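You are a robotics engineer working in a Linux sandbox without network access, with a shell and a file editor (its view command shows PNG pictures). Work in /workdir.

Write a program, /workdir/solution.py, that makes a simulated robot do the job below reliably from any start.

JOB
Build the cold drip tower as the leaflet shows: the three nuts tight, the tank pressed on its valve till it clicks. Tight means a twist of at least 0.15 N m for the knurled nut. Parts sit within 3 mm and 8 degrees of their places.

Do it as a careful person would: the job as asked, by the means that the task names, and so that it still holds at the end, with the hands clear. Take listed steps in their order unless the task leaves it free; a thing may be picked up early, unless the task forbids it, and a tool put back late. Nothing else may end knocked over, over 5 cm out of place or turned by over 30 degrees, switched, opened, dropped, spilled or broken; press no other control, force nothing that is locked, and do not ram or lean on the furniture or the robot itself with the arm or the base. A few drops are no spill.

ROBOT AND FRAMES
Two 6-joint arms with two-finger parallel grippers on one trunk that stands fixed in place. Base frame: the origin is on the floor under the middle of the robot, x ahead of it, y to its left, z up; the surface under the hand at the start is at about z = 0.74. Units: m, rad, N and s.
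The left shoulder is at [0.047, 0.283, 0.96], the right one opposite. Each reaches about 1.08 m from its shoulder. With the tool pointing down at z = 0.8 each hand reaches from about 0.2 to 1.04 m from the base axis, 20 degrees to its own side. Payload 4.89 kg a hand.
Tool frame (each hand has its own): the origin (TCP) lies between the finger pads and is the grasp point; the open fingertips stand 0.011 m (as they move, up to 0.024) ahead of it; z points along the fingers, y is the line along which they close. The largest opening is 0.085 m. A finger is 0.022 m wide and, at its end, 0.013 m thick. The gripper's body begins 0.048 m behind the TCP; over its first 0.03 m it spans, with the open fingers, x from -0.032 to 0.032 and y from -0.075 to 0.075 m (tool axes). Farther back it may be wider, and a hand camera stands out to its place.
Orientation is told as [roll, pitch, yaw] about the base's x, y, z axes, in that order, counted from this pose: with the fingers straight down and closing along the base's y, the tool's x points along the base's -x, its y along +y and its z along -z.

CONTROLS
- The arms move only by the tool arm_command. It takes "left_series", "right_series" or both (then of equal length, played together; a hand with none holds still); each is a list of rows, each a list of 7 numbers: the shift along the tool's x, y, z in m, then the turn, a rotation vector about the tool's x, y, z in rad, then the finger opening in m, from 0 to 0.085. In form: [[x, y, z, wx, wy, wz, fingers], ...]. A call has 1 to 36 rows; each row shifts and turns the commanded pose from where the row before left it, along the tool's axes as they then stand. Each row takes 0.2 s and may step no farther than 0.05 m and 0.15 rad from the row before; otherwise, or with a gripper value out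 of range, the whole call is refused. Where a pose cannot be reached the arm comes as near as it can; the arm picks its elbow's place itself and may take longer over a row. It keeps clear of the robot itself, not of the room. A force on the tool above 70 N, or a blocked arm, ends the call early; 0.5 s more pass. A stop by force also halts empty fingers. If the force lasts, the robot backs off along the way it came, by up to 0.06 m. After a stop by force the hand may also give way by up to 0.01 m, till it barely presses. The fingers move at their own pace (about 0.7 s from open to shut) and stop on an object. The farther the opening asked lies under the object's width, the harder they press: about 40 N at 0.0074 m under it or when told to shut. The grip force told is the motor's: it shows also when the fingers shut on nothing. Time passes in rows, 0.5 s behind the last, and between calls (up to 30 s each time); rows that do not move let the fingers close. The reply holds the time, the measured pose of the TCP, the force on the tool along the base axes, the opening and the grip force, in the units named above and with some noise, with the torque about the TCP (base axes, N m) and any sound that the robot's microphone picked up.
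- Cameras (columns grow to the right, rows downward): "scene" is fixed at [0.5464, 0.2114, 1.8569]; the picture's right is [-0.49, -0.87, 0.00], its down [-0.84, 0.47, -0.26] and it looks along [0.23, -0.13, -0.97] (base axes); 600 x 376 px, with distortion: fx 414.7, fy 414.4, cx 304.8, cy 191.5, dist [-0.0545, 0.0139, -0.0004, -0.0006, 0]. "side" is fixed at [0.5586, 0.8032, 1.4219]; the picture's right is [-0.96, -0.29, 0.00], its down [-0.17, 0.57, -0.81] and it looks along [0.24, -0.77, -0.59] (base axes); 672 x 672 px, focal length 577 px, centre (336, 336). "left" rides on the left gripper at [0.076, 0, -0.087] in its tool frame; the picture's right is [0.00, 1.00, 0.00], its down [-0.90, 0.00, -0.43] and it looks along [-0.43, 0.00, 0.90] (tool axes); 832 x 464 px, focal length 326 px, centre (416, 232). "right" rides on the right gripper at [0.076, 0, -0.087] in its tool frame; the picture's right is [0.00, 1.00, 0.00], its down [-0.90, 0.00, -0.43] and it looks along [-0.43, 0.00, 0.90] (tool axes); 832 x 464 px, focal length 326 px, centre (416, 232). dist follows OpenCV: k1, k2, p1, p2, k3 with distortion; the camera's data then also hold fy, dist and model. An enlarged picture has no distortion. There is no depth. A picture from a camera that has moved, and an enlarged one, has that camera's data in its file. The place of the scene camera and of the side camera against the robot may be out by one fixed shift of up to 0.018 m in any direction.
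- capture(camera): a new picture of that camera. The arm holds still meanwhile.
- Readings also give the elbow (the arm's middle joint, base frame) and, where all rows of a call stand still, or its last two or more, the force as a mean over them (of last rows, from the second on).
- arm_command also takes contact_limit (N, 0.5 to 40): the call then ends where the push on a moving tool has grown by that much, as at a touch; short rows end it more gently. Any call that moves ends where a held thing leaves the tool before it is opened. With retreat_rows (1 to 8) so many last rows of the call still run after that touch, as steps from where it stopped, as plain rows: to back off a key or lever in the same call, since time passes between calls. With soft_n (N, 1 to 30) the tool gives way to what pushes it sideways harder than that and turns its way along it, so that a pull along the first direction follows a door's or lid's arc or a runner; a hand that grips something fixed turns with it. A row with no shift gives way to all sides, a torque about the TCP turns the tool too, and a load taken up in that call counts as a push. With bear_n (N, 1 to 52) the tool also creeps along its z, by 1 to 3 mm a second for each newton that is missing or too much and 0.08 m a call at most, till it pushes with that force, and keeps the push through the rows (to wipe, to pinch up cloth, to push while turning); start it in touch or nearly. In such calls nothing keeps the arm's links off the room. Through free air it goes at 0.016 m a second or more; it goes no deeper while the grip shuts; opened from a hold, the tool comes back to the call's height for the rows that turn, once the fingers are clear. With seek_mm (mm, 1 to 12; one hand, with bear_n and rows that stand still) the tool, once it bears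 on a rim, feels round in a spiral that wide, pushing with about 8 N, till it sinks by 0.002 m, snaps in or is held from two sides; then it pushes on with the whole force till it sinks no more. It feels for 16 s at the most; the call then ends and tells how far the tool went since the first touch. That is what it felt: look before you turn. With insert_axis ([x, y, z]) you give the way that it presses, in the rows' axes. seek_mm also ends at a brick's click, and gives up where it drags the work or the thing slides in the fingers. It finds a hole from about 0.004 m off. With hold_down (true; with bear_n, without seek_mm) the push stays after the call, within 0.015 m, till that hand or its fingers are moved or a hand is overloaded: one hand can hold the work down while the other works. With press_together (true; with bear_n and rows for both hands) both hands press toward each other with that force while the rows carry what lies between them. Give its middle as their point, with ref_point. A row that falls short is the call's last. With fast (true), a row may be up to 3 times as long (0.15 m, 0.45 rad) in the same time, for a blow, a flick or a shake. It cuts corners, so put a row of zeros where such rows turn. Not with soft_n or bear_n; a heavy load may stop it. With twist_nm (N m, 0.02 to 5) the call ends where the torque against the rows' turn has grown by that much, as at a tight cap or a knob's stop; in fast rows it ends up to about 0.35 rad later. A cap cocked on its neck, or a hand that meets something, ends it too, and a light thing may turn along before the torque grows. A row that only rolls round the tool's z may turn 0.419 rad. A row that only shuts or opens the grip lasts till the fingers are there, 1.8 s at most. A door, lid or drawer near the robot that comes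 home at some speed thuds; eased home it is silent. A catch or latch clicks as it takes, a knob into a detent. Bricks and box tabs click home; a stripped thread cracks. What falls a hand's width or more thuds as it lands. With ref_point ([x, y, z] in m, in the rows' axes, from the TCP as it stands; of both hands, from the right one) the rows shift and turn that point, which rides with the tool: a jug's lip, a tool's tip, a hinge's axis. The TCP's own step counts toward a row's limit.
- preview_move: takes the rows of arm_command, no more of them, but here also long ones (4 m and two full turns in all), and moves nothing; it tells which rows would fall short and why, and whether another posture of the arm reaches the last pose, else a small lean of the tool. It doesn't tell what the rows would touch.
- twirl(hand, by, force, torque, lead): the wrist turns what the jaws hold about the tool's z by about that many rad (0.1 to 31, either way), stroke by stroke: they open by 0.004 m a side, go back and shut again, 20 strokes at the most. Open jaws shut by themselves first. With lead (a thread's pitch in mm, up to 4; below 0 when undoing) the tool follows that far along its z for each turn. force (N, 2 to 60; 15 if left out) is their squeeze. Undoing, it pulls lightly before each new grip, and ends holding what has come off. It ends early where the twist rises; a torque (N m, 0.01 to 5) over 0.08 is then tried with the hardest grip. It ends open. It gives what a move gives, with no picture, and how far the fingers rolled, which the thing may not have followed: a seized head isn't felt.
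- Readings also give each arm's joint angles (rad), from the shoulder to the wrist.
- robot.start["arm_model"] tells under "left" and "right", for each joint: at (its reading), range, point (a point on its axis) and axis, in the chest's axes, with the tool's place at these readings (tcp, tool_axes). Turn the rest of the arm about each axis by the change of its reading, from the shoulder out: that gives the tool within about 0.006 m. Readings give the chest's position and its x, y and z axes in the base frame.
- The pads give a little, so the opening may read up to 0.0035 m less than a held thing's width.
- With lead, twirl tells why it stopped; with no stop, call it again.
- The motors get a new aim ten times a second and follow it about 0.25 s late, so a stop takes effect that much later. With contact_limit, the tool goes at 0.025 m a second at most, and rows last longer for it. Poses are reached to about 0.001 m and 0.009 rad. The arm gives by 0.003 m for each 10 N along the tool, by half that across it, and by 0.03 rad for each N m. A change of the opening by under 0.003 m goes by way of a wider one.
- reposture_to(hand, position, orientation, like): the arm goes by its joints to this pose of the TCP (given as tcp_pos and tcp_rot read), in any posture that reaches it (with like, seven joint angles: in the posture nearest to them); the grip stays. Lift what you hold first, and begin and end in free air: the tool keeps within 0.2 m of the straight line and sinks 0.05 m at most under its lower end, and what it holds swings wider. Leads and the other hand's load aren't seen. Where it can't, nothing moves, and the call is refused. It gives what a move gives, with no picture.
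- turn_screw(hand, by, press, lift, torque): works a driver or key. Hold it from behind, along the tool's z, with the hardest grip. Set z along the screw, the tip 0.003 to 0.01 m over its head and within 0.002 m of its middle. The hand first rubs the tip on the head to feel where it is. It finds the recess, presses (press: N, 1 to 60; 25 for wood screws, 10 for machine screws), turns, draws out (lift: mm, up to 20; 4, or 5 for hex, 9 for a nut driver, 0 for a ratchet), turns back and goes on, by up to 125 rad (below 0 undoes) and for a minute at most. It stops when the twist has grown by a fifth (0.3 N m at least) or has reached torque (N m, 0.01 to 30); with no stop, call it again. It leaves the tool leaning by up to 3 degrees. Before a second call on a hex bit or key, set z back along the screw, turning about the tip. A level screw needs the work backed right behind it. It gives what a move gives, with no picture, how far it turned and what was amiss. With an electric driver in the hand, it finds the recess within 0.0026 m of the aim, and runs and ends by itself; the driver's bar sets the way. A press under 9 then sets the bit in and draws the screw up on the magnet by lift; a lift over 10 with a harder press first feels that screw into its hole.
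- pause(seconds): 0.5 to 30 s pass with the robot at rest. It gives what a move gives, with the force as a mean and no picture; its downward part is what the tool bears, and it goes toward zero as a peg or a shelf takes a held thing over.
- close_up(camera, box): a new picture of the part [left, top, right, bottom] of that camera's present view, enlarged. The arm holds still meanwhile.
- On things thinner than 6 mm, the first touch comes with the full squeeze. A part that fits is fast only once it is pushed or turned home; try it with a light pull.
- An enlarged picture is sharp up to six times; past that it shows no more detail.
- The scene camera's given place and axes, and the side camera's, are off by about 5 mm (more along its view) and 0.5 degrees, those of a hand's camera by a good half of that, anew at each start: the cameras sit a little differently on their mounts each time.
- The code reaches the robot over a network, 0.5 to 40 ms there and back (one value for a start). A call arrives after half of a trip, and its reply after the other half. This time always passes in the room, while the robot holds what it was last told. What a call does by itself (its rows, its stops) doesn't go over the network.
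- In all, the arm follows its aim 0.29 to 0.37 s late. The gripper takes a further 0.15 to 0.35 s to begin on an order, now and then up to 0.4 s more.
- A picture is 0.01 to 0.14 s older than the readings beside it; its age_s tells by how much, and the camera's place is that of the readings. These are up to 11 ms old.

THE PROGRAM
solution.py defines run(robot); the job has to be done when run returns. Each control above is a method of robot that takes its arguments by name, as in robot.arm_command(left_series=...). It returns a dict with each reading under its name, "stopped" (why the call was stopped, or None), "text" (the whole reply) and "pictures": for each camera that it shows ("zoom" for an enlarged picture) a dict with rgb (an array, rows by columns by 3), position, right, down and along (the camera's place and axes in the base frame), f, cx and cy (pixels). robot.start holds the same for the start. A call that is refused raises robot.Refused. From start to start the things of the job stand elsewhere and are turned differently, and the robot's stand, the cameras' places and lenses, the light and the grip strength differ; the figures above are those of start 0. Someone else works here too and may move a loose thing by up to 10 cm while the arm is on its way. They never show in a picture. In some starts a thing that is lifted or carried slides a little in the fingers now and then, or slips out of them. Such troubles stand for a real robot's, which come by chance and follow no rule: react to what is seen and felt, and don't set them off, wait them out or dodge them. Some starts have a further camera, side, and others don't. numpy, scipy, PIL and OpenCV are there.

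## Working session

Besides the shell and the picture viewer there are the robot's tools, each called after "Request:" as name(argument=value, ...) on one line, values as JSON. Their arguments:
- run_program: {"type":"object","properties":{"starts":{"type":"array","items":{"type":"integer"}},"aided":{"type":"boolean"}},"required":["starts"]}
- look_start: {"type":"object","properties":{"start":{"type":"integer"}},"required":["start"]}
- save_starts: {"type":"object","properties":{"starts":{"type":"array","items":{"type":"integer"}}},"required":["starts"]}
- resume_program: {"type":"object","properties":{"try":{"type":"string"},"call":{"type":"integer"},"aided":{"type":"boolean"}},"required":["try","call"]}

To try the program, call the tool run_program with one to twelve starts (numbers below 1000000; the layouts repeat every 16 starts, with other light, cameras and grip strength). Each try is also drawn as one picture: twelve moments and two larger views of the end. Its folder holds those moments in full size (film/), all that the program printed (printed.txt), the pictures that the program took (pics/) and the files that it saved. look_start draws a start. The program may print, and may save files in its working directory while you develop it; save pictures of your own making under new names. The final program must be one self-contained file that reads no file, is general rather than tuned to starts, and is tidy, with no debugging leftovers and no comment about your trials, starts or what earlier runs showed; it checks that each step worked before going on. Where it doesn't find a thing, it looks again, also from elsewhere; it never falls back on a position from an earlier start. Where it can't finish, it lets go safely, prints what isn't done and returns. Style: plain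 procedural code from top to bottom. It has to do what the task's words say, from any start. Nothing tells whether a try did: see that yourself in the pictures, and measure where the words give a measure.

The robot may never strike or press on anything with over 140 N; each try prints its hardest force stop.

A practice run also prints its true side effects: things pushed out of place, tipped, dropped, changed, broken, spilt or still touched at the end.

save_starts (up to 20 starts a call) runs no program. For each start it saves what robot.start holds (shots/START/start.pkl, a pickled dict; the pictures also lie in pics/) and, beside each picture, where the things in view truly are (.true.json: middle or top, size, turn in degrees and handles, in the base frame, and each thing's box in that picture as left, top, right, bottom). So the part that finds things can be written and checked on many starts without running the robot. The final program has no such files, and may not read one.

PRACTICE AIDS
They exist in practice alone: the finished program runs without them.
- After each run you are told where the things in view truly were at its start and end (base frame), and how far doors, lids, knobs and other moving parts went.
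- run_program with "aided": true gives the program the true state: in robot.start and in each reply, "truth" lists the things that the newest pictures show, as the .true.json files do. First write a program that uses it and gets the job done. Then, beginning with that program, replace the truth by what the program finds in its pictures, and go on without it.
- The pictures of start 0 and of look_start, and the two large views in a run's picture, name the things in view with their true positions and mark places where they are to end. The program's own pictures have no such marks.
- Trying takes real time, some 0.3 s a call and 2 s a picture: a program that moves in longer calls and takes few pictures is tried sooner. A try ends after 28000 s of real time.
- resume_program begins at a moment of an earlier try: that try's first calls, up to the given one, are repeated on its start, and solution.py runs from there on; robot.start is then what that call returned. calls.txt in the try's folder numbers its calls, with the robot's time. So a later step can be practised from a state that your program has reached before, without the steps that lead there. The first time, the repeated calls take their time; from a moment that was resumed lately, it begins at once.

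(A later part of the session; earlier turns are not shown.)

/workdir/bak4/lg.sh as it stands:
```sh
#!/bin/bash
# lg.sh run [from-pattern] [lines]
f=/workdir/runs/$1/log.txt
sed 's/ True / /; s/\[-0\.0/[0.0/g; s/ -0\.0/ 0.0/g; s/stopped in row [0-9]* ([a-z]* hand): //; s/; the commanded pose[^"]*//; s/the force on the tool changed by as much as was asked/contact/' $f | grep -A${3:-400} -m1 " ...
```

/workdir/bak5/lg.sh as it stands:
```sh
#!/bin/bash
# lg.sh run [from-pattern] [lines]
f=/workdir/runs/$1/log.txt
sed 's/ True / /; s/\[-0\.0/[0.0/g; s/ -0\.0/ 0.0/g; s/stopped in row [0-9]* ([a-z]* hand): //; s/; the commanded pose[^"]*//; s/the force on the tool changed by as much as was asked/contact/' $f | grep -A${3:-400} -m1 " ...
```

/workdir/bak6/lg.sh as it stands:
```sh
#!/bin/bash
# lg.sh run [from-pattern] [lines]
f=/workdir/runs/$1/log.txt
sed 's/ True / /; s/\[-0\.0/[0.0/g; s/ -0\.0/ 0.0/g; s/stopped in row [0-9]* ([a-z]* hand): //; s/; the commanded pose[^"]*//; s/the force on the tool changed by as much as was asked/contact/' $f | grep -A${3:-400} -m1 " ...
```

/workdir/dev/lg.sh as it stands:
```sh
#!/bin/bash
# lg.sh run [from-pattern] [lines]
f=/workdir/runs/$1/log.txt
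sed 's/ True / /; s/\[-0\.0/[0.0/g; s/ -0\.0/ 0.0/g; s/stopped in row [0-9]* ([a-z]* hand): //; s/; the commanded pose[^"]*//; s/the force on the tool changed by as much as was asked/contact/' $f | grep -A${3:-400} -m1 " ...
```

```bash
cd /workdir/dev; ./lg.sh 036_start250 "MOVE base" 30 170 | grep -v "travel failed"; for r in 244 245 251; do echo $r; ./lg.sh 036_start$r "MOVE pale deck" 14 170| grep -v "travel failed"; done; echo; grep -h "pick .* w70" ../runs/03[2456]_*/log.txt -A1 | grep -v "^--" | paste - - | awk '{print $3,$4,$6,$10,($0~/left the tool/?"DROP":"")}' | sort -k3,3n -k4,4n | tr '\n' ';'
```

```text
 125 == MOVE base [977.4 -16.4 740.5] y13.3 l0.5 to [676.0 -28.0 740.0] y-90.0 l0.0
 133   hover b88 b88 d [-1.4 0.7 0.0] l0.0 TRUE[2.4 -1.4 -0.5] y13 l0
 142   pick left tilt 40 w70  gap 0.0673 18.9
 144     ! left ['the held thing left the tool
 182   look_again base b93 b86 b92 b88 [982.3 -9.8 739.0] y12.4 l0.1
 194   hover b89 b89 d [-0.3 0.2 0.0] l0.1 TRUE[0.2 -0.6 1.0] y12 l0
 207   pick left tilt 40 w70  gap 0.068 18.4
 209     ! left ['the held thing left the tool
 247   look_again base b94 b89 b91 b92 [976.8 -19.4 739.2] y7.1 l0.1
 258   hover b89 b88 d [0.2 0.0 0.0] l0.0 TRUE[-0.1 -0.9 0.8] y7 l0
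 270   pick left tilt 40 w70  gap 0.0676 18.2
 272     ! left ['the held thing left the tool
 312   look_again base b94 b78 b91 b86 [976.7 -28.6 739.3] y1.0 l0.2
 319   hover b87 b87 d [-0.4 -0.7 0.0] l0.1 TRUE[0.0 -0.2 0.7] y1 l0
 331   pick right tilt 25 w70  gap 0.0676 20.2
 338   meas5 H86 moved [-3.1 2.9 -2.6] seat moved [0.0 0.0 0.0] off [-2.5 2.3 16.5] y0.1 l10.0 TRUE[3.0 -2.3 -19.5] y-90 l10
 340   meas6 H85 moved [-3.1 3.1 -1.2] seat moved [0.0 0.0 0.0] off [-3.4 3.7 17.2] y-0.3 l10.6 TRUE[2.9 -2.7 -20.2] y-90 l11
 342     ! right ['the held thing left the tool
 387   look_again base b95 b84 b86 b90 [675.6 -23.9 739.4] y-90.3 l0.1
 396   hover b87 b87 d [0.0 0.0 0.0] l0.1 TRUE[-0.1 -0.2 0.6] y-90 l0
 411   pick left tilt 0 w70  gap 0.0676 18.6
 412   meas7 H83 moved [-1.3 1.4 0.3] seat moved [0.0 0.0 0.0] off [-2.8 1.9 12.5] y-0.3 l3.7 TRUE[1.3 -0.9 -7.5] y-90 l4
 418   lower [0.4 0.2 0.9] from [0.2 0.5 2.5] F [-0.2, -0.6, -7.7] stop
 422   meas8 b87 moved [0.2 0.4 0.2] seat moved [0.0 0.0 0.0] off [0.2 0.4 0.2] y-0.2 l0.1 TRUE[0.3 -0.4 -0.2] y-90 l0
 422   => base [676.2 -27.6 740.2] y-90.2 l0.1 seat [0.2 0.4 0.2]
 422   STATE 215 carafe
 422 == MOVE carafe [771.5 -490.4 740.3] y-0.1 l0.7 to [676.2 -27.6 760.2] y-90.2 l0.0
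244
 724 == MOVE pale deck [708.1 380.4 762.8] y-90.1 l1.0 to [795.4 128.7 955.0] y-90.1 l0.0
 730   hover p95 p95 d [-4.3 0.6 0.0] l0.2 TRUE[4.1 -1.1 -1.8] y-90 l0
 742   pick False left tilt 45 w62  gap 0.0661 0.0
 743   hover p96 p96 d [-0.4 -3.3 0.0] l0.2 TRUE[3.5 -1.2 -1.8] y-92 l0
 755   pick left tilt 45 w62  gap 0.0606 40.8
 767   meas38 H68 d100 p95 p88 p88 moved [0.9 -0.3 -2.1] seat moved [0.4 -0.3 -0.1] off [1.0 0.1 34.5] y-2.5 l0.6 TRUE[0.2 -0.5 -1.4] y-93 l1
 772   meas39 H73 d76 d78 p97 p84 p83 moved [0.1 0.2 0.2] seat moved [0.0 0.1 0.2] off [0.3 -0.3 24.1] y-0.4 l0.1 TRUE[0.9 -0.2 -0.2] y-90 l0
 781   lower [0.7 0.0 0.1] from [-0.3 0.2 24.6] F [0.3, 0.0, 1.9] stop
 784   meas40 p74 d96 p85 p82 p84 moved [0.4 -0.2 0.1] seat moved [-0.3 -0.3 0.2] off [0.7 0.1 -0.1] y0.3 l0.2 TRUE[0.8 -0.2 -0.2] y-90 l0
 784   => pale deck [796.1 128.2 955.2] y-89.8 l0.2 seat [0.7 0.1 -0.1]
 784   STATE 485 nut
 784 == MOVE nut [1000.6 19.2 741.1] y-0.0 l1.0 to [851.3 128.3 972.2] y89.4 l0.0
 792   hover n91 n90 d [-2.2 -1.3 0.0] l0.2 TRUE[2.6 1.0 -1.1] y-5 l0
 804   pick right tilt 42 w24  gap 0.0235 39.4
 811   meas41 H93 p92 p92 moved [1.6 1.4 -1.2] seat moved [0.2 0.2 -0.2] off [0.8 0.8 12.9] y0.0 l0.8 TRUE[0.8 -0.3 0.0] y-5 l0
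245
 573 == MOVE pale deck [705.1 327.8 762.5] y-91.3 l0.6 to [772.2 80.5 954.5] y-89.8 l0.0
 580   hover p95 p96 d [-3.6 1.4 0.0] l0.2 TRUE[3.3 -1.0 -1.5] y-91 l0
 592   pick left tilt 45 w62  gap 0.0606 17.2
 600   meas36 H71 d91 p99 p94 p94 moved [-0.2 -0.5 -1.1] seat moved [-0.3 -0.2 0.0] off [-2.3 0.8 35.7] y-2.8 l0.4 TRUE[0.3 0.8 -0.2] y-93 l1
 606   meas37 H76 d95 p96 p94 p93 moved [-0.1 -0.4 0.2] seat moved [0.1 -0.1 0.2] off [-0.1 0.3 24.4] y-0.2 l0.3 TRUE[0.0 0.5 -1.1] y-90 l1
 617   lower [-0.2 0.0 0.2] from [-0.3 -0.6 24.4] F [-0.4, 0.3, 0.2] stop
 621   meas38 p79 d84 p82 p86 p92 moved [-0.6 -0.1 0.2] seat moved [-0.3 -0.2 0.5] off [-0.2 0.1 -0.4] y-0.1 l0.3 TRUE[0.5 0.9 0.1] y-90 l0
 621   => pale deck [771.4 80.1 954.9] y-90.0 l0.3 seat [-0.2 0.1 -0.4]
 621   STATE 390 nut
 621 == MOVE nut [934.5 -21.9 739.6] y-0.4 l4.8 to [827.9 80.1 973.2] y179.9 l0.0
 628   hover n84 n90 d [-2.4 -1.4 0.0] l1.2 
 639   pick right tilt 29 w24  gap 0.0223 18.4
 647   meas39 H83 p81 p85 moved [0.5 0.0 0.4] seat moved [0.5 0.5 -1.0] off [1.1 -1.0 19.1] y0.0 l0.4 
 651   meas40 H85 p81 p97 moved [0.2 0.3 0.3] seat moved [0.1 -0.1 0.1] off [-0.1 0.1 7.2] y0.0 l0.3 
 657   lower [-0.1 0.4 -1.1] from [0.1 0.0 7.6] F [-0.5, -0.9, 1.0] stop
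251
 641 == MOVE pale deck [708.0 429.1 762.0] y-90.1 l1.2 to [735.9 54.7 955.1] y-89.9 l0.0
 647   hover p94 p94 d [-3.3 -0.2 0.0] l0.2 TRUE[3.1 1.1 -1.0] y-90 l0
 661   pick left tilt 45 w62  gap 0.0601 28.6
 664     ! left ['the held thing left the tool
 704   look_again pale deck p93 p59 p96 p98 [707.3 337.8 760.4] y-78.8 l0.5
 709   hover p95 p92 d [-0.7 0.3 0.0] l0.2 TRUE[0.6 0.6 0.6] y-79 l0
 719   pick left tilt 45 w62  gap 0.0605 31.9
 727   meas36 H85 d100 p99 p91 p99 moved [-1.9 -0.5 0.7] seat moved [0.0 -0.4 -0.5] off [-1.7 -1.0 35.1] y0.0 l0.4 TRUE[0.7 0.7 -0.7] y-90 l0
 735   meas37 H81 d96 p95 p93 p97 moved [-0.2 0.2 -0.3] seat moved [0.1 0.1 0.1] off [0.0 -0.3 23.6] y0.0 l0.1 TRUE[0.0 0.9 -0.3] y-90 l0
 744   lower [-0.2 -0.2 0.2] from [0.1 -0.1 24.1] F [-0.8, 0.2, 0.8] stop
 747   meas38 p86 d99 p79 p81 p86 p95 moved [-0.2 -0.4 0.1] seat moved [-0.2 -0.2 0.4] off [0.0 -0.2 -0.4] y0.1 l0.2 TRUE[0.2 1.1 0.3] y-90 l0
 747   => pale deck [735.7 53.9 954.7] y-89.9 l0.2 seat [0.0 -0.2 -0.4]
 747   STATE 453 nut
 747 == MOVE nut [935.5 210.8 739.3] y-0.1 l6.0 to [791.9 54.0 972.8] y89.6 l0.0

False right 0 0.1 ;True left 0 17.9 ;True left 0 17.9 ;True left 0 18.5 ;True left 0 18.6 ;True left 0 19.3 ;True left 0 19.3 ;True left 0 20.5 ;True left 0 20.5 ;True right 0 20.6 ;True left 0 20.9 ;True left 0 22.6 ;True left 0 22.7 ;True left 0 23.8 ;True left 0 23.8 ;True left 0 23.9 ;True left 0 24.5 ;True left 0 24.8 ;True left 0 28.5 ;True left 0 28.9 ;True left 0 30.0 ;True right 0 30.0 ;True right 0 30.6 ;True left 0 31.7 ;True left 0 31.8 ;True left 0 32.7 ;True left 0 32.8 ;True right 0 32.8 ;True right 0 32.9 ;True left 0 33.0 ;True right 0 33.2 ;True left 0 33.9 DROP;True left 0 34.0 ;True left 0 36.1 ;True right 0 36.3 ;True left 0 37.8 ;True left 0 38.6 ;True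 left 0 44.1 ;True right 25 20.2 ;True left 40 18.2 DROP;True left 40 18.4 DROP;True left 40 18.9 DROP;True right 40 39.3 ;True right 40 44.5 ;
```

```bash
cd /workdir; ls dev; wc -l dev/p[0-8]*_*.py; cat dev/mk.sh; cat dev/p7_handle.py
```

```text
cal.pkl
cal.py
cal2.pkl
cfg.py
dbg.py
e1.py
e10.py
e11.py
e12.py
e13.py
e14.py
e2.py
e3.py
e4.py
e5.py
e6.py
e7.py
e8.py
e9.py
ed.py
lg.sh
lib0.py
lib1.py
lib2.py
meas.py
meas2.py
mk.sh
mont.py
p0_head.py
p1_shapes.py
p2_fit.py
p3_arm.py
p4_look.py
p4b_find.py
p5_grasp.py
p6_survey.py
p7_handle.py
p8_steps.py
rs0.py
rs1.py
showlog.sh
sl.sh
t1.py
t10.py
t11.py
t12.py
t13.py
t14.py
t15.py
t16.py
t17.py
t18.py
t19.py
t2.py
t20.py
t21.py
t22.py
t23.py
t24.py
t25.py
t26.py
t27.py
t28.py
t29.py
t3.py
t30.py
t31.py
t32.py
t33.py
t34.py
t35.py
t36.py
t37.py
t38.py
t39.py
t4.py
t5.py
t6.py
t7.py
t8.py
t9.py
tools.py
util.py
x1.py
x2.py
x3.py
   64 dev/p0_head.py
  123 dev/p1_shapes.py
  162 dev/p2_fit.py
  267 dev/p3_arm.py
   80 dev/p4_look.py
  163 dev/p4b_find.py
  160 dev/p5_grasp.py
  161 dev/p6_survey.py
  325 dev/p7_handle.py
  164 dev/p8_steps.py
 1669 total
#!/bin/bash
cd /workdir; cat dev/p[0-8]*_*.py "$@" > solution.py; python3 -c "compile(open('solution.py').read(),'s','exec')"
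# ---------------------------------------------------------------- places, and measuring a part against its place

def place_on(supports, height, depth, force, turns=24, at=(0, 0), tilt=1.0, short=3, fall=0):
    """A place on one part or on three legs.

    In mm: its height over them, the length of the joint, how far short the part may stop, and how far it must be
    left to slide by itself. force is the push allowed, turns the number of turns in which the part fits.
    """
    return SimpleNamespace(supports=supports, seat=np.array([*at, height]) * MM, depth=depth * MM, short=(short + fall) * MM,
                           fall=fall * MM, force=force, turns=turns, tilt=tilt)


def place_at(pose, turns, tilt=1.0):
    """A place on the table or on a tray."""
    return SimpleNamespace(supports=[], pose=pose, depth=0.0, short=0.015, fall=0.0, force=6, turns=turns, tilt=tilt)


def seat_of(place):
    """The pose that a part has in its place, as the supports now stand."""
    points = np.array([placed(support.pose, place.seat) for support in place.supports])
    if len(points) == 3:
        posts = np.column_stack([POSTS, np.zeros(3)]) * MM
        own, seen = posts - posts.mean(0), points - points.mean(0)
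        yaw = np.arctan2(np.cross(own, seen)[:, 2].sum(), (own * seen).sum())
        return upright(*(points.mean(0) - turn(UP * yaw) @ posts.mean(0)), yaw)
    return upright(*points[0], yaw_of(place.supports[0].pose)) if len(points) else place.pose


def off_seat(thing, place):
    return chain(inverse(seat_of(place)), thing.pose)


def target_for(thing, place):
    """The part's pose in its place, in the fitting turn that is nearest to its present one."""
    spin = yaw_of(off_seat(thing, place))
    return chain(seat_of(place), upright(0, 0, 0, spin - wrap(spin, 2 * np.pi / place.turns) * (place.turns < 24)))


def sits(thing, place):
    off = off_seat(thing, place)
    return (np.abs(off[0]) < ([0.005, 0.005, 0.0035] if place.supports else 0.008)).all() and lean_of(off) < 0.08


def fit_held(job, pictures, thing):
    """Fits a part in the fingers, where it may have slid or swung round the line of the grip."""
    centre, axes = tool_pose(job, thing.hand)
    spread = [2.5 * MM, 0.7 * MM, 3 * MM, 0.02, 0.08, 0.03]
    found = fit(pictures, thing.shape, thing.pose, spread, blockers_of(job, [thing]), axes, centre)
    for swing in (-0.25, 0.25, -0.5, 0.5, 0):
        if found.quality < SEEN:
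            pose = chain((centre, axes @ turn([0, swing, 0])), thing.grasp)
            other = fit(pictures, thing.shape, pose, np.array(spread) * 1.5, blockers_of(job, [thing]), axes, centre)
            found = other if other.quality > found.quality else found
    return found


def mark_apart(job, pictures, thing, found, shift):
    """Lets each picture find the edges of a fitted part for itself, as two views never quite agree."""
    if len(pictures) > 1:
        fits = [fit([picture], thing.shape, found.pose, [shift] * 3 + [0] * 3, blockers_of(job, [thing])) for picture in pictures]
        found.marks = [mark for one in fits for mark in one.marks]


def correct(job, thing, pose, with_tower):
    """Gives a part a new pose; the poses of the whole tower may go along with it."""
    spin = turn(turn_of(pose[1] @ thing.pose[1].T))
    change = pose[0] - spin @ thing.pose[0], spin
    for other in job.things:
        if other is thing or with_tower and other.built:
            other.pose = chain(change, other.pose)


def measure(job, thing, place, hands):
    """Looks at a part, its supports and the tower's top floor from these hands, and corrects their poses.

    Tells whether the part was seen.
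    """
    floor = ([None] + [other for other in job.things if other.built and other.name in FLOORS])[-1]
    parts = [floor] + [support for support in place.supports if support is not floor] if place.supports else []
    points = np.vstack([points_of(other) for other in [thing] + parts])
    pictures = [look(job, hand, points[points[:, 2] > thing.pose[0][2] - 0.06]) for hand in hands]
    own = fit_held(job, pictures, thing) if thing.hand else refit(job, pictures, thing, thing.pose, 1.5 * MM, 0.03, 0.02)
    if own.quality < SEEN:
        return False
    thing.pose, pairs = own.pose, [(thing, own)]
    mark_apart(job, pictures, thing, own, 1.2 * MM)
    for other in parts:
        found = refit(job, pictures, other, other.pose, (1.5 if other is floor else 0.7) * MM, 0.003, 0.02)
        if found.quality < PLAIN:
            wider = refit(job, pictures, other, other.pose, 2 * MM, 0.003, 0.02)
            found = wider if wider.quality > found.quality + 0.1 else found
        if found.quality > SEEN:
            correct(job, other, found.pose, other is floor)
            if other is not floor:
                mark_apart(job, pictures, other, found, 0.7 * MM)
            pairs.append((other, found))
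    spreads = [[MM, MM, MM, 0.02, 0.02, 0.02]] + [[MM, MM, MM, 0.003, 0.003, 0.02]] * (len(pairs) - 1)
    adjust([found for _, found in pairs], spreads, MOUNT_SPREAD / 8)
    for other, found in pairs:
        correct(job, other, found.pose, other is floor)
    if thing.hand:
        thing.grasp = chain(inverse(tool_pose(job, thing.hand)), thing.pose)
    return True


# ---------------------------------------------------------------- picking up and putting in

def holds(job, thing):
    """Tells whether the part is still between the fingers; if it isn't, it counts as loose again."""
    if thing.hand and job.reply[thing.hand + '_finger_gap'] < thing.width - 0.007:
        thing.hand = None
    return thing.hand is not None


def hover_over(job, thing, hand, option):
    """Brings the open hand over a part and looks at it from there. Tells whether it is where it was thought to be."""
    stand_back(job, OTHER[hand])
    job.gap[hand] = option.opening
    if not travel(job, hand, shifted(chain(thing.pose, option.pose), UP * hover_height(thing))):
        stand_back(job, hand)
        thing.barred.append(chain(thing.pose, option.pose))
        return False
    pictures = [look(job, hand, points_of(thing), 0.012)]
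    level = upright(*thing.pose[0], yaw_of(thing.pose)) if lean_of(thing.pose) < 0.15 else thing.pose
    near = refit(job, pictures, thing, level, 1.8 * MM, 0.005, 0.03)
    far = refit(job, pictures, thing, thing.pose, 4 * MM, 0.12, 0.1)
    found = far if far.quality > near.quality + 0.05 else near
    if found.quality < SEEN:
        look_again(job, thing)
        return False
    ray, sunk = placed(found.pose, middle_of(thing)) - pictures[0]['camera'][0], thing.pose[0][2] - found.pose[0][2]
    thing.pose = shifted(found.pose, ray * sunk / ray[2] * (abs(sunk) < 3.5 * MM))  # one view says little about depth
    return True


def pick_up(job, thing, hand, option):
    """Takes the part that the hand hovers over. Tells whether it has it."""
    rest, goal, rise = thing.pose, chain(thing.pose, option.pose), UP * hover_height(thing)
    straight(job, hand, shifted(goal, rise), rest=1)
    if not straight(job, hand, shifted(goal, 0.007 * UP), 0.005, rest=1, contact_limit=4):
        settle(job, hand, shifted(goal, 0.007 * UP))
        straight(job, hand, shifted(job.aim[hand], -0.007 * UP), 0.002, contact_limit=3)
    if tool_pose(job, hand)[0][2] > goal[0][2] + 0.003:
        thing.barred.append(goal)
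    elif abs(grip(job, hand, option.width - 0.011) + 0.002 - option.width) < 0.0045:
        thing.hand, thing.width, thing.grasp = hand, option.width, chain(inverse(tool_pose(job, hand)), rest)
        thing.grasp[0][1] = inverse(option.pose)[0][1]
        straight(job, hand, shifted(job.aim[hand], 0.035 * UP), 0.005, rest=2)
        if holds(job, thing):
            return True
        thing.pose = rest
    grip(job, hand, option.opening)
    straight(job, hand, shifted(goal, rise), 0.008)
    return False


def let_go(job, thing, hand):
    """Opens the fingers and lifts them clear."""
    thing.hand = None
    grip(job, hand, thing.width + (0.005 if thing.name == 'pale deck' else 0.009))
    straight(job, hand, shifted(job.aim[hand], UP * hover_height(thing)), 0.008, rest=1)


def second_view(job, hand, goal, rise, joint):
    """Brings the other hand's camera to look at a joint from the side, clear of the hand's way down to its goal.

    Returns the hands whose cameras see the joint.
    """
    own = unit((chain(goal, CAMERA)[0] - joint) * [1, 1, 0])
    lifts = postures_of(hand, [shifted(goal, UP * rise * k) for k in (0, 0.5, 1)])
    centres, radii, _ = body_balls(hand, lifts, hand_balls(job.gap[hand] + 0.02))
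    there = watch(job, OTHER[hand], joint, (12, 22), (0.28, 0.34), lambda way: np.linalg.norm(np.cross(way, own), axis=1),
                  other=(centres.reshape(-1, 3), np.tile(radii, 3)))
    return [hand, OTHER[hand]] if there else [hand]


def bring_over(job, thing, place):
    """Carries a part to just over its place and measures it there. Returns the hands whose cameras see it, or None."""
    hand = thing.hand
    for attempt in range(3):
        place.pose = seat_of(place)
        cost, pose = best_placing(job, hand, thing, inverse(thing.grasp), thing.width, place)
        goal, hands = chain(pose, inverse(thing.grasp)), [hand]
        stand_back(job, OTHER[hand])
        if cost == np.inf or not travel(job, hand, shifted(goal, UP * (place.depth + 0.014))) or not holds(job, thing):
            return None
        if place.supports:
            hands = second_view(job, hand, goal, max(place.depth + 0.03, hover_height(thing)), pose[0] + UP * (place.depth + 0.005))
        if measure(job, thing, place, hands) and lean_of(off_seat(thing, place)) < 0.09 or attempt == 2 and not place.supports:
            return hands
    return None


def line_up(job, thing, place, aside):
    """Holds a part straight over its place, close above the first touch."""
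    goal = chain(shifted(target_for(thing, place), UP * (place.depth + 0.0025) + aside), inverse(thing.grasp))
    over = shifted(goal, UP * max(job.aim[thing.hand][0][2] - goal[0][2], 0))
    if not (straight(job, thing.hand, over, 0.005, contact_limit=15) or straight(job, thing.hand, goal, 0.004, rest=1, contact_limit=15)):
        settle(job, thing.hand, goal, thing.grasp[0])


def lower(job, thing, place):
    """Lowers a part till it bears. Returns how far over its place it stopped."""
    way = thing.pose[0][2] - seat_of(place)[0][2] - (place.fall or -0.006)
    straight(job, thing.hand, shifted(job.aim[thing.hand], -UP * way), 0.0012, rest=1, contact_limit=place.force)
    return thing.pose[0][2] - seat_of(place)[0][2]


def put_in(job, thing, place, hands):
    """Sets a held part into its place. Where it catches, it is lifted, measured anew and tried a little to one side;
    a pale leg, whose square socket can't be seen, is turned a little instead.
    """
    unwind = upright(0, 0, 0, -np.copysign(0.26, postures_of(thing.hand, [job.aim[thing.hand]])[0, 6]))
    for attempt in range(8):
        aside = np.zeros(3)
        if attempt > 1 and thing.name == 'pale leg':
            thing.grasp, thing.pose = chain(thing.grasp, unwind), chain(thing.pose, unwind)
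        elif attempt > 1:
            aside = turn(UP * 2.4 * attempt)[0] * (0.6 + 0.15 * attempt) * MM
        line_up(job, thing, place, aside)
        if not holds(job, thing):
            return False
        if place.supports and measure(job, thing, place, hands):
            line_up(job, thing, place, aside)
        if lower(job, thing, place) < place.short:
            return True
        straight(job, thing.hand, shifted(job.aim[thing.hand], UP * (place.depth + 0.006 - off_seat(thing, place)[0][2])), 0.003)
        if not holds(job, thing):
            return False
        measure(job, thing, place, hands)
    return False


def move(job, thing, place):
    """Takes a part to a place and checks that it sits there. Tells whether it does."""
    for _ in range(8):
        if not holds(job, thing):
            place.pose = seat_of(place)
            choice = choose_grasp(job, thing, place)
            if choice is None:
                return False
            if not hover_over(job, thing, *choice):
                continue
            if place.supports and sits(thing, place):
                return True
            if not pick_up(job, thing, *choice):
                continue
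        hands = bring_over(job, thing, place)
        if hands and (put_in(job, thing, place, hands) or not holds(job, thing)):
            let_go(job, thing, hands[0])
            thing.pose = target_for(thing, place)
            if lean_of(thing.pose) > 1 or (measure(job, thing, place, hands) and sits(thing, place)):
                return True
        elif holds(job, thing):
            return False
        else:
            look_again(job, thing)
    return False


# ---------------------------------------------------------------- making fast

def close_in(job, thing, tilt, higher=0.0):
    """Brings an open hand, tilted this far at most, down round a part in the tower. Returns the hand."""
    thing.pose = upright(*thing.pose[0])
    for _ in range(3):
        choice = choose_grasp(job, thing, place_at(thing.pose, 24, tilt))
        if choice:
            hand, option = choice
            goal, job.gap[hand] = shifted(chain(thing.pose, option.pose), UP * higher), option.opening
            stand_back(job, OTHER[hand])
            if travel(job, hand, shifted(goal, UP * hover_height(thing))):
                straight(job, hand, goal, 0.005, rest=1, contact_limit=4)
                settle(job, hand, goal)
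                thing.width = option.width
                return hand
            thing.barred.append(goal)
    raise RuntimeError(f'the {thing.name} is out of reach')


def sits_after(job, thing, place, hand):
    """Lifts the hand off a part in the tower, and tells whether both cameras then see the part in its place."""
    let_go(job, thing, hand)
    return measure(job, thing, place, second_view(job, hand, job.aim[hand], 0, thing.pose[0] + 0.008 * UP)) and sits(thing, place)


def twirl(job, hand):
    """Spins a nut down its thread. Returns after how many rad it came tight, or 0 if it did not."""
    rolled = 0
    for _ in range(4):
        take_reply(job, hand, job.robot.twirl(hand=hand, by=26, force=20, torque=0.24, lead=1.0), resync=True)
        rolled += sum(float(number) for number in re.findall(r'fingers rolled: (\d+\.?\d*)', job.reply['text']))
        if 'twist' in job.reply['text']:
            return max(rolled, 0.1)
    return 0


def tighten(job, nut, deck):
    """Screws a nut that sits on a leg's stud down till it is tight, and is seen on the deck or has run its five turns."""
    post = min(POSTS, key=lambda at: np.linalg.norm(placed(deck.pose, np.array([*at, 0]) * MM) - nut.pose[0]))
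    place = place_on([deck], 10.3, 0, 0, at=post)
    for _ in range(3):
        hand = close_in(job, nut, 0, 3.5 * MM)
        rolled = twirl(job, hand)
        if rolled:
            nut.pose = shifted(nut.pose, -UP * off_seat(nut, place)[0][2])
        if sits_after(job, nut, place, hand) and rolled or rolled > 10 * np.pi:
            return
    raise RuntimeError('a nut does not come tight')


def press_home(job, tank, place):
    """Presses the tank on the valve, harder each time, unless it has already clicked."""
    for force in (12, 20, 30):
        if 'tank' not in job.clicked:
            hand = close_in(job, tank, 1.0)
            grip(job, hand, tank.width - 0.011)
            tank.hand, tank.grasp = hand, chain(inverse(tool_pose(job, hand)), tank.pose)
            straight(job, hand, shifted(job.aim[hand], -0.014 * UP), 0.001, rest=1, contact_limit=force)
            if not sits_after(job, tank, place, hand):
                job.clicked.discard('tank')
    if 'tank' not in job.clicked:
        print('The tank was pressed down, but no click was heard.')
```

```bash
cd /workdir; cat dev/t39.py; cat dev/p8_steps.py
```

```text
from tools import *
import re,time
def mm(v,n=1): return '['+' '.join('%.*f'%(n,x*1000) for x in np.ravel(v))+']'
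n=0;t0=time.time()
for d in sorted(sum([glob.glob('/workdir/runs/%s*'%n_) for n_ in sys.argv[1:]],[])):
    run=os.path.basename(d)
    for l in open(d+'/log.txt'):
        m=re.search(r'meas(\d+) (True|False) H(\d+)',l)
        if not m or int(m[3])>=90: continue
        r=rec(run,int(m[1])); job=r['job']; th=r['thing']
        for t,p in zip(job.things,r['before']): t.pose=p
        centre,axes=r['pics'][0]['tool']; spread=[2.5*MM,0.7*MM,3*MM,0.02,0.08,0.03]
        fs=[fit(r['pics'],th.shape,shifted(th.pose,-UP*s*MM),spread,blockers_of(job,[th]),axes,centre) for s in (0,7,14)]
        n+=1; k=int(np.argmax([f.quality for f in fs])); dz=fs[k].pose[0]-fs[0].pose[0]
        if k and np.linalg.norm(dz)>1.5*MM: print(run,m[1],th.name,[round(f.quality,2) for f in fs],mm(dz),l[l.find('TRUE'):].strip() if 'TRUE' in l else '',flush=True)
print(n,time.time()-t0)
# ---------------------------------------------------------------- making room

def spots_for(thing, rest, floors):
    """The poses in which a part would rest wholly on one of these floors, each a map of room and a height."""
    outside = np.unique(np.round(points_of(thing, rest)[:, :2] / CELL).astype(int), axis=0)
    cells = np.argwhere((np.abs(GRID[::3, ::3, 1]) < 0.5) & (GRID[::3, ::3, 0] < 0.9)) * 3
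    poses = []
    for room, height in floors:
        under = np.clip(cells[:, None] + outside, 0, np.array(room.shape) - 1)
        poses += [shifted(rest, GRID[i, j] + UP * (height - TABLE)) for i, j in cells[room[under[..., 0], under[..., 1]].min(1) > 0.007]]
    return poses


def gap_between(thing, pose, other):
    """About how far a part in this pose would be from another, seen from above."""
    points = placed(inverse(pose), points_of(other))
    return prism_distance(max(thing.shape, key=lambda prism: prism[3])[:6] + (-1, 1), points).min()


def put_down(job, thing, rest):
    """Brings a part to rest like this on a free spot that is easy to reach. Tells whether it did."""
    poses = spots_for(thing, rest, [(job.table_room, TABLE), (job.tray_room, TABLE + 0.005)])
    spots = np.array([placed(pose, middle_of(thing)) for pose in poses]).reshape(-1, 3) * [1, 1, 0] + UP * (TABLE + 0.021)
    size = max(prism[3] for prism in thing.shape) if lean_of(rest) < 1 else middle_of(thing)[2] + 0.02
    room = parts_distance(job, spots, [thing]) - size
    from_site = np.linalg.norm(spots - placed(job.site, [0, 0.015, 0.021]), axis=1) - size
    costs = 2 * np.clip(1 - room / 0.06, 0, 1) + 3 * np.clip(1 - from_site / 0.2, 0, 1) + 5 * np.abs(spots[:, 0] - 0.72)
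    costs += np.linalg.norm(spots - thing.pose[0], axis=1)
    tried = []
    for k in np.argsort(costs):
        if room[k] > 0.012 and from_site[k] > 0.1 and len(tried) < 8 and all(np.linalg.norm(spots[k] - spot) > 0.06 for spot in tried):
            tried.append(spots[k])
            there = SimpleNamespace(**dict(vars(thing), pose=poses[k]))
            if lean_of(rest) < 1 or choose_grasp(job, there, place_at(upright(*spots[k, :2], TABLE + 0.005), 24)):
                if move(job, thing, place_at(poses[k], 1 if 'deck' in thing.name else 24)):
                    return True
    return False


def set_aside(job, thing):
    """Stands a part on a free spot; one that has fallen and can't be stood up as it lies is laid there. Tells whether it was."""
    if not holds(job, thing) and choose_grasp(job, thing) is None:
        return False
    rests = [upright(0, 0, 0, yaw_of(thing.pose))]
    if thing.name in LYING:
        rests += [shifted(resting(thing, np.radians(LYING[thing.name][0]), yaw), 0.005 * UP) for yaw in (np.pi, np.pi / 2, -np.pi / 2)]
    return any(put_down(job, thing, rest) for rest in rests)


def make_way(job, thing):
    """Sets aside a loose neighbour that keeps the hands from a part. Tells whether it did."""
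    others = [other for other in job.things if other is not thing]
    loose = sorted((other for other in others if not other.built), key=lambda other: cdist(points_of(other), points_of(thing)).min())
    for neighbour in [] if holds(job, thing) else loose[:5]:
        others = [other for other in others if other is not neighbour]
        if choose_grasp(SimpleNamespace(**dict(vars(job), things=others)), thing):
            return set_aside(job, neighbour)
    return False


def awkward_parts(job, steps, site):
    """The parts that would be under the base or out of the hands' reach, if the tower were built on this site."""
    base, poses = job.things[0], [thing.pose for thing in job.things]
    awkward = [thing for thing, _ in steps if gap_between(base, site, thing) < 0.012]
    base.pose = site
    for thing in awkward:
        thing.pose = None
    for thing, place in steps:
        if thing.pose is not None and choose_grasp(job, thing) is None:
            awkward.append(thing)
        thing.pose = seat_of(place)
    for thing, pose in zip(job.things, poses):
        thing.pose = pose
    return awkward


def nut_reach(site):
    """The reach to spare for a hand that comes straight down on the farthest nut of a tower on this site."""
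    over = [(placed(site, np.array([*POSTS[0], 290]) * MM), FINGERS_DOWN)]
    return max(body_balls(hand, postures_of(hand, over), np.zeros((1, 4)))[2][0] for hand in SIDE)


def choose_site(job, steps):
    """A pose for the base where both hands can work on the tower, and the parts that must make way for it."""
    base, options = job.things[0], []
    sites = [pose for pose in spots_for(base, upright(0, 0, 0, -np.pi / 2), [(job.table_room, TABLE)])
             if pose[0][0] > 0.675 and abs(pose[0][1]) < 0.25 and nut_reach(pose) > 0.012]
    costs = np.zeros(len(sites))
    for k, site in enumerate(sites):
        costs[k] = 4 * abs(site[0][0] - 0.735) + 3 * abs(site[0][1] - 0.04)
        for thing, _ in steps:
            away = thing.pose[0] - site[0]
            if abs(away[1]) < 0.2:
                gap = gap_between(base, site, thing)
                crowding = 1 if gap < 0.012 else 0.6 * max(1 - gap / 0.08, away[0] > 0 and abs(away[1]) < 0.09)
                costs[k] += crowding * (3 if thing.name == 'valve' or 'deck' in thing.name else 1)
    for k in np.argsort(costs):
        if len(options) < 3 and all(np.linalg.norm(sites[k][0] - site[0]) > 0.03 for site, _ in options):
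            options.append((sites[k], awkward_parts(job, steps, sites[k])))
            if not options[-1][1]:
                break
    if not options:
        raise RuntimeError('there is no room for the tower')
    return min(options, key=lambda option: sum(3 if thing.name == 'valve' or 'deck' in thing.name else 1 for thing in option[1]))


# ---------------------------------------------------------------- the steps of the leaflet

def leaflet_steps(job):
    """Each part with its place, in the order of the leaflet."""
    base, carafe, dark_deck, cup, sieve, plate, pale_deck, valve, tank, lid = (named(job, name)[0] for name in (
        'base', 'carafe', 'dark deck', 'cup', 'sieve', 'plate', 'pale deck', 'valve', 'tank', 'lid'))
    dark_legs, pale_legs = (sorted(named(job, name), key=lambda leg: -leg.pose[0][1]) for name in ('dark leg', 'pale leg'))
    steps = [(carafe, place_on([base], 20, 6.2, 6))]
    steps += [(leg, place_on([base], 20, 14, 12, 4, post)) for leg, post in zip(dark_legs, POSTS)]
    steps += [(dark_deck, place_on(dark_legs, 100, 24, 4, 1)), (cup, place_on([dark_deck], -14.3, 24.3, 5)),
              (sieve, place_on([cup], 4.3, 61.7, 3, fall=22)), (plate, place_on([cup], 60, 6, 4))]
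    steps += [(leg, place_on([under], 110, 14, 12, 4, tilt=0.3)) for leg, under in zip(pale_legs, dark_legs)]
    steps += [(pale_deck, place_on(pale_legs, 85, 22, 4, 1))]
    steps += [(nut, place_on([leg], 102, 5, 3, short=3.7)) for nut, leg in zip(named(job, 'nut'), pale_legs)]
    return steps + [(valve, place_on([pale_deck], -10.4, 20.4, 5, fall=5)), (tank, place_on([valve], 32, 9.6, 8, short=4)),
                    (lid, place_on([tank], 72.8, 5.8, 4))]


def build(job):
    survey(job)
    base, steps = job.things[0], leaflet_steps(job)
    job.site, awkward = choose_site(job, steps)
    for thing, place in [(base, place_at(job.site, 1))] + steps:
        awkward = [other for other in awkward if other is not thing and not set_aside(job, other)]
        for attempt in range(6):
            if move(job, thing, place):
                break
            if attempt == 5 or not (set_aside(job, thing) or make_way(job, thing)):
                raise RuntimeError(f'the {thing.name} does not go into its place')
        if thing.name == 'nut':
            tighten(job, thing, named(job, 'pale deck')[0])
        if thing.name == 'tank':
            press_home(job, thing, place)
        thing.built = True
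        print(f'The {thing.name} is in place.')


def clear_hands(job):
    """Sets down what is still held and takes both hands away."""
    for thing in job.things:
        if holds(job, thing):
            straight(job, thing.hand, shifted(job.aim[thing.hand], UP * (TABLE - 0.01 - thing.pose[0][2])), 0.004, contact_limit=3)
            let_go(job, thing, thing.hand)
    for hand in SIDE:
        stand_back(job, hand)


def run(robot):
    names = [name for name in COLOURS for _ in range(3 if name in ('dark leg', 'pale leg', 'nut') else 1)]
    job = SimpleNamespace(robot=robot, reply=robot.start, searches=0, bumps=0, leaflet=1.03, right_edge=-0.48, clicked=set(),
                          gap={hand: OPEN for hand in SIDE}, mount={hand: np.zeros(6) for hand in SIDE},
                          things=[SimpleNamespace(name=name, shape=SHAPES[name], pose=None, hand=None, built=False, barred=[]) for name in names])
    job.aim = {hand: tool_pose(job, hand) for hand in SIDE}
    for work in build, clear_hands:
        try:
            work(job)
        except (RuntimeError, robot.Refused) as trouble:
            print(f'Stopped: {trouble}. Not in place:', ', '.join(thing.name for thing in job.things if not thing.built))
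```

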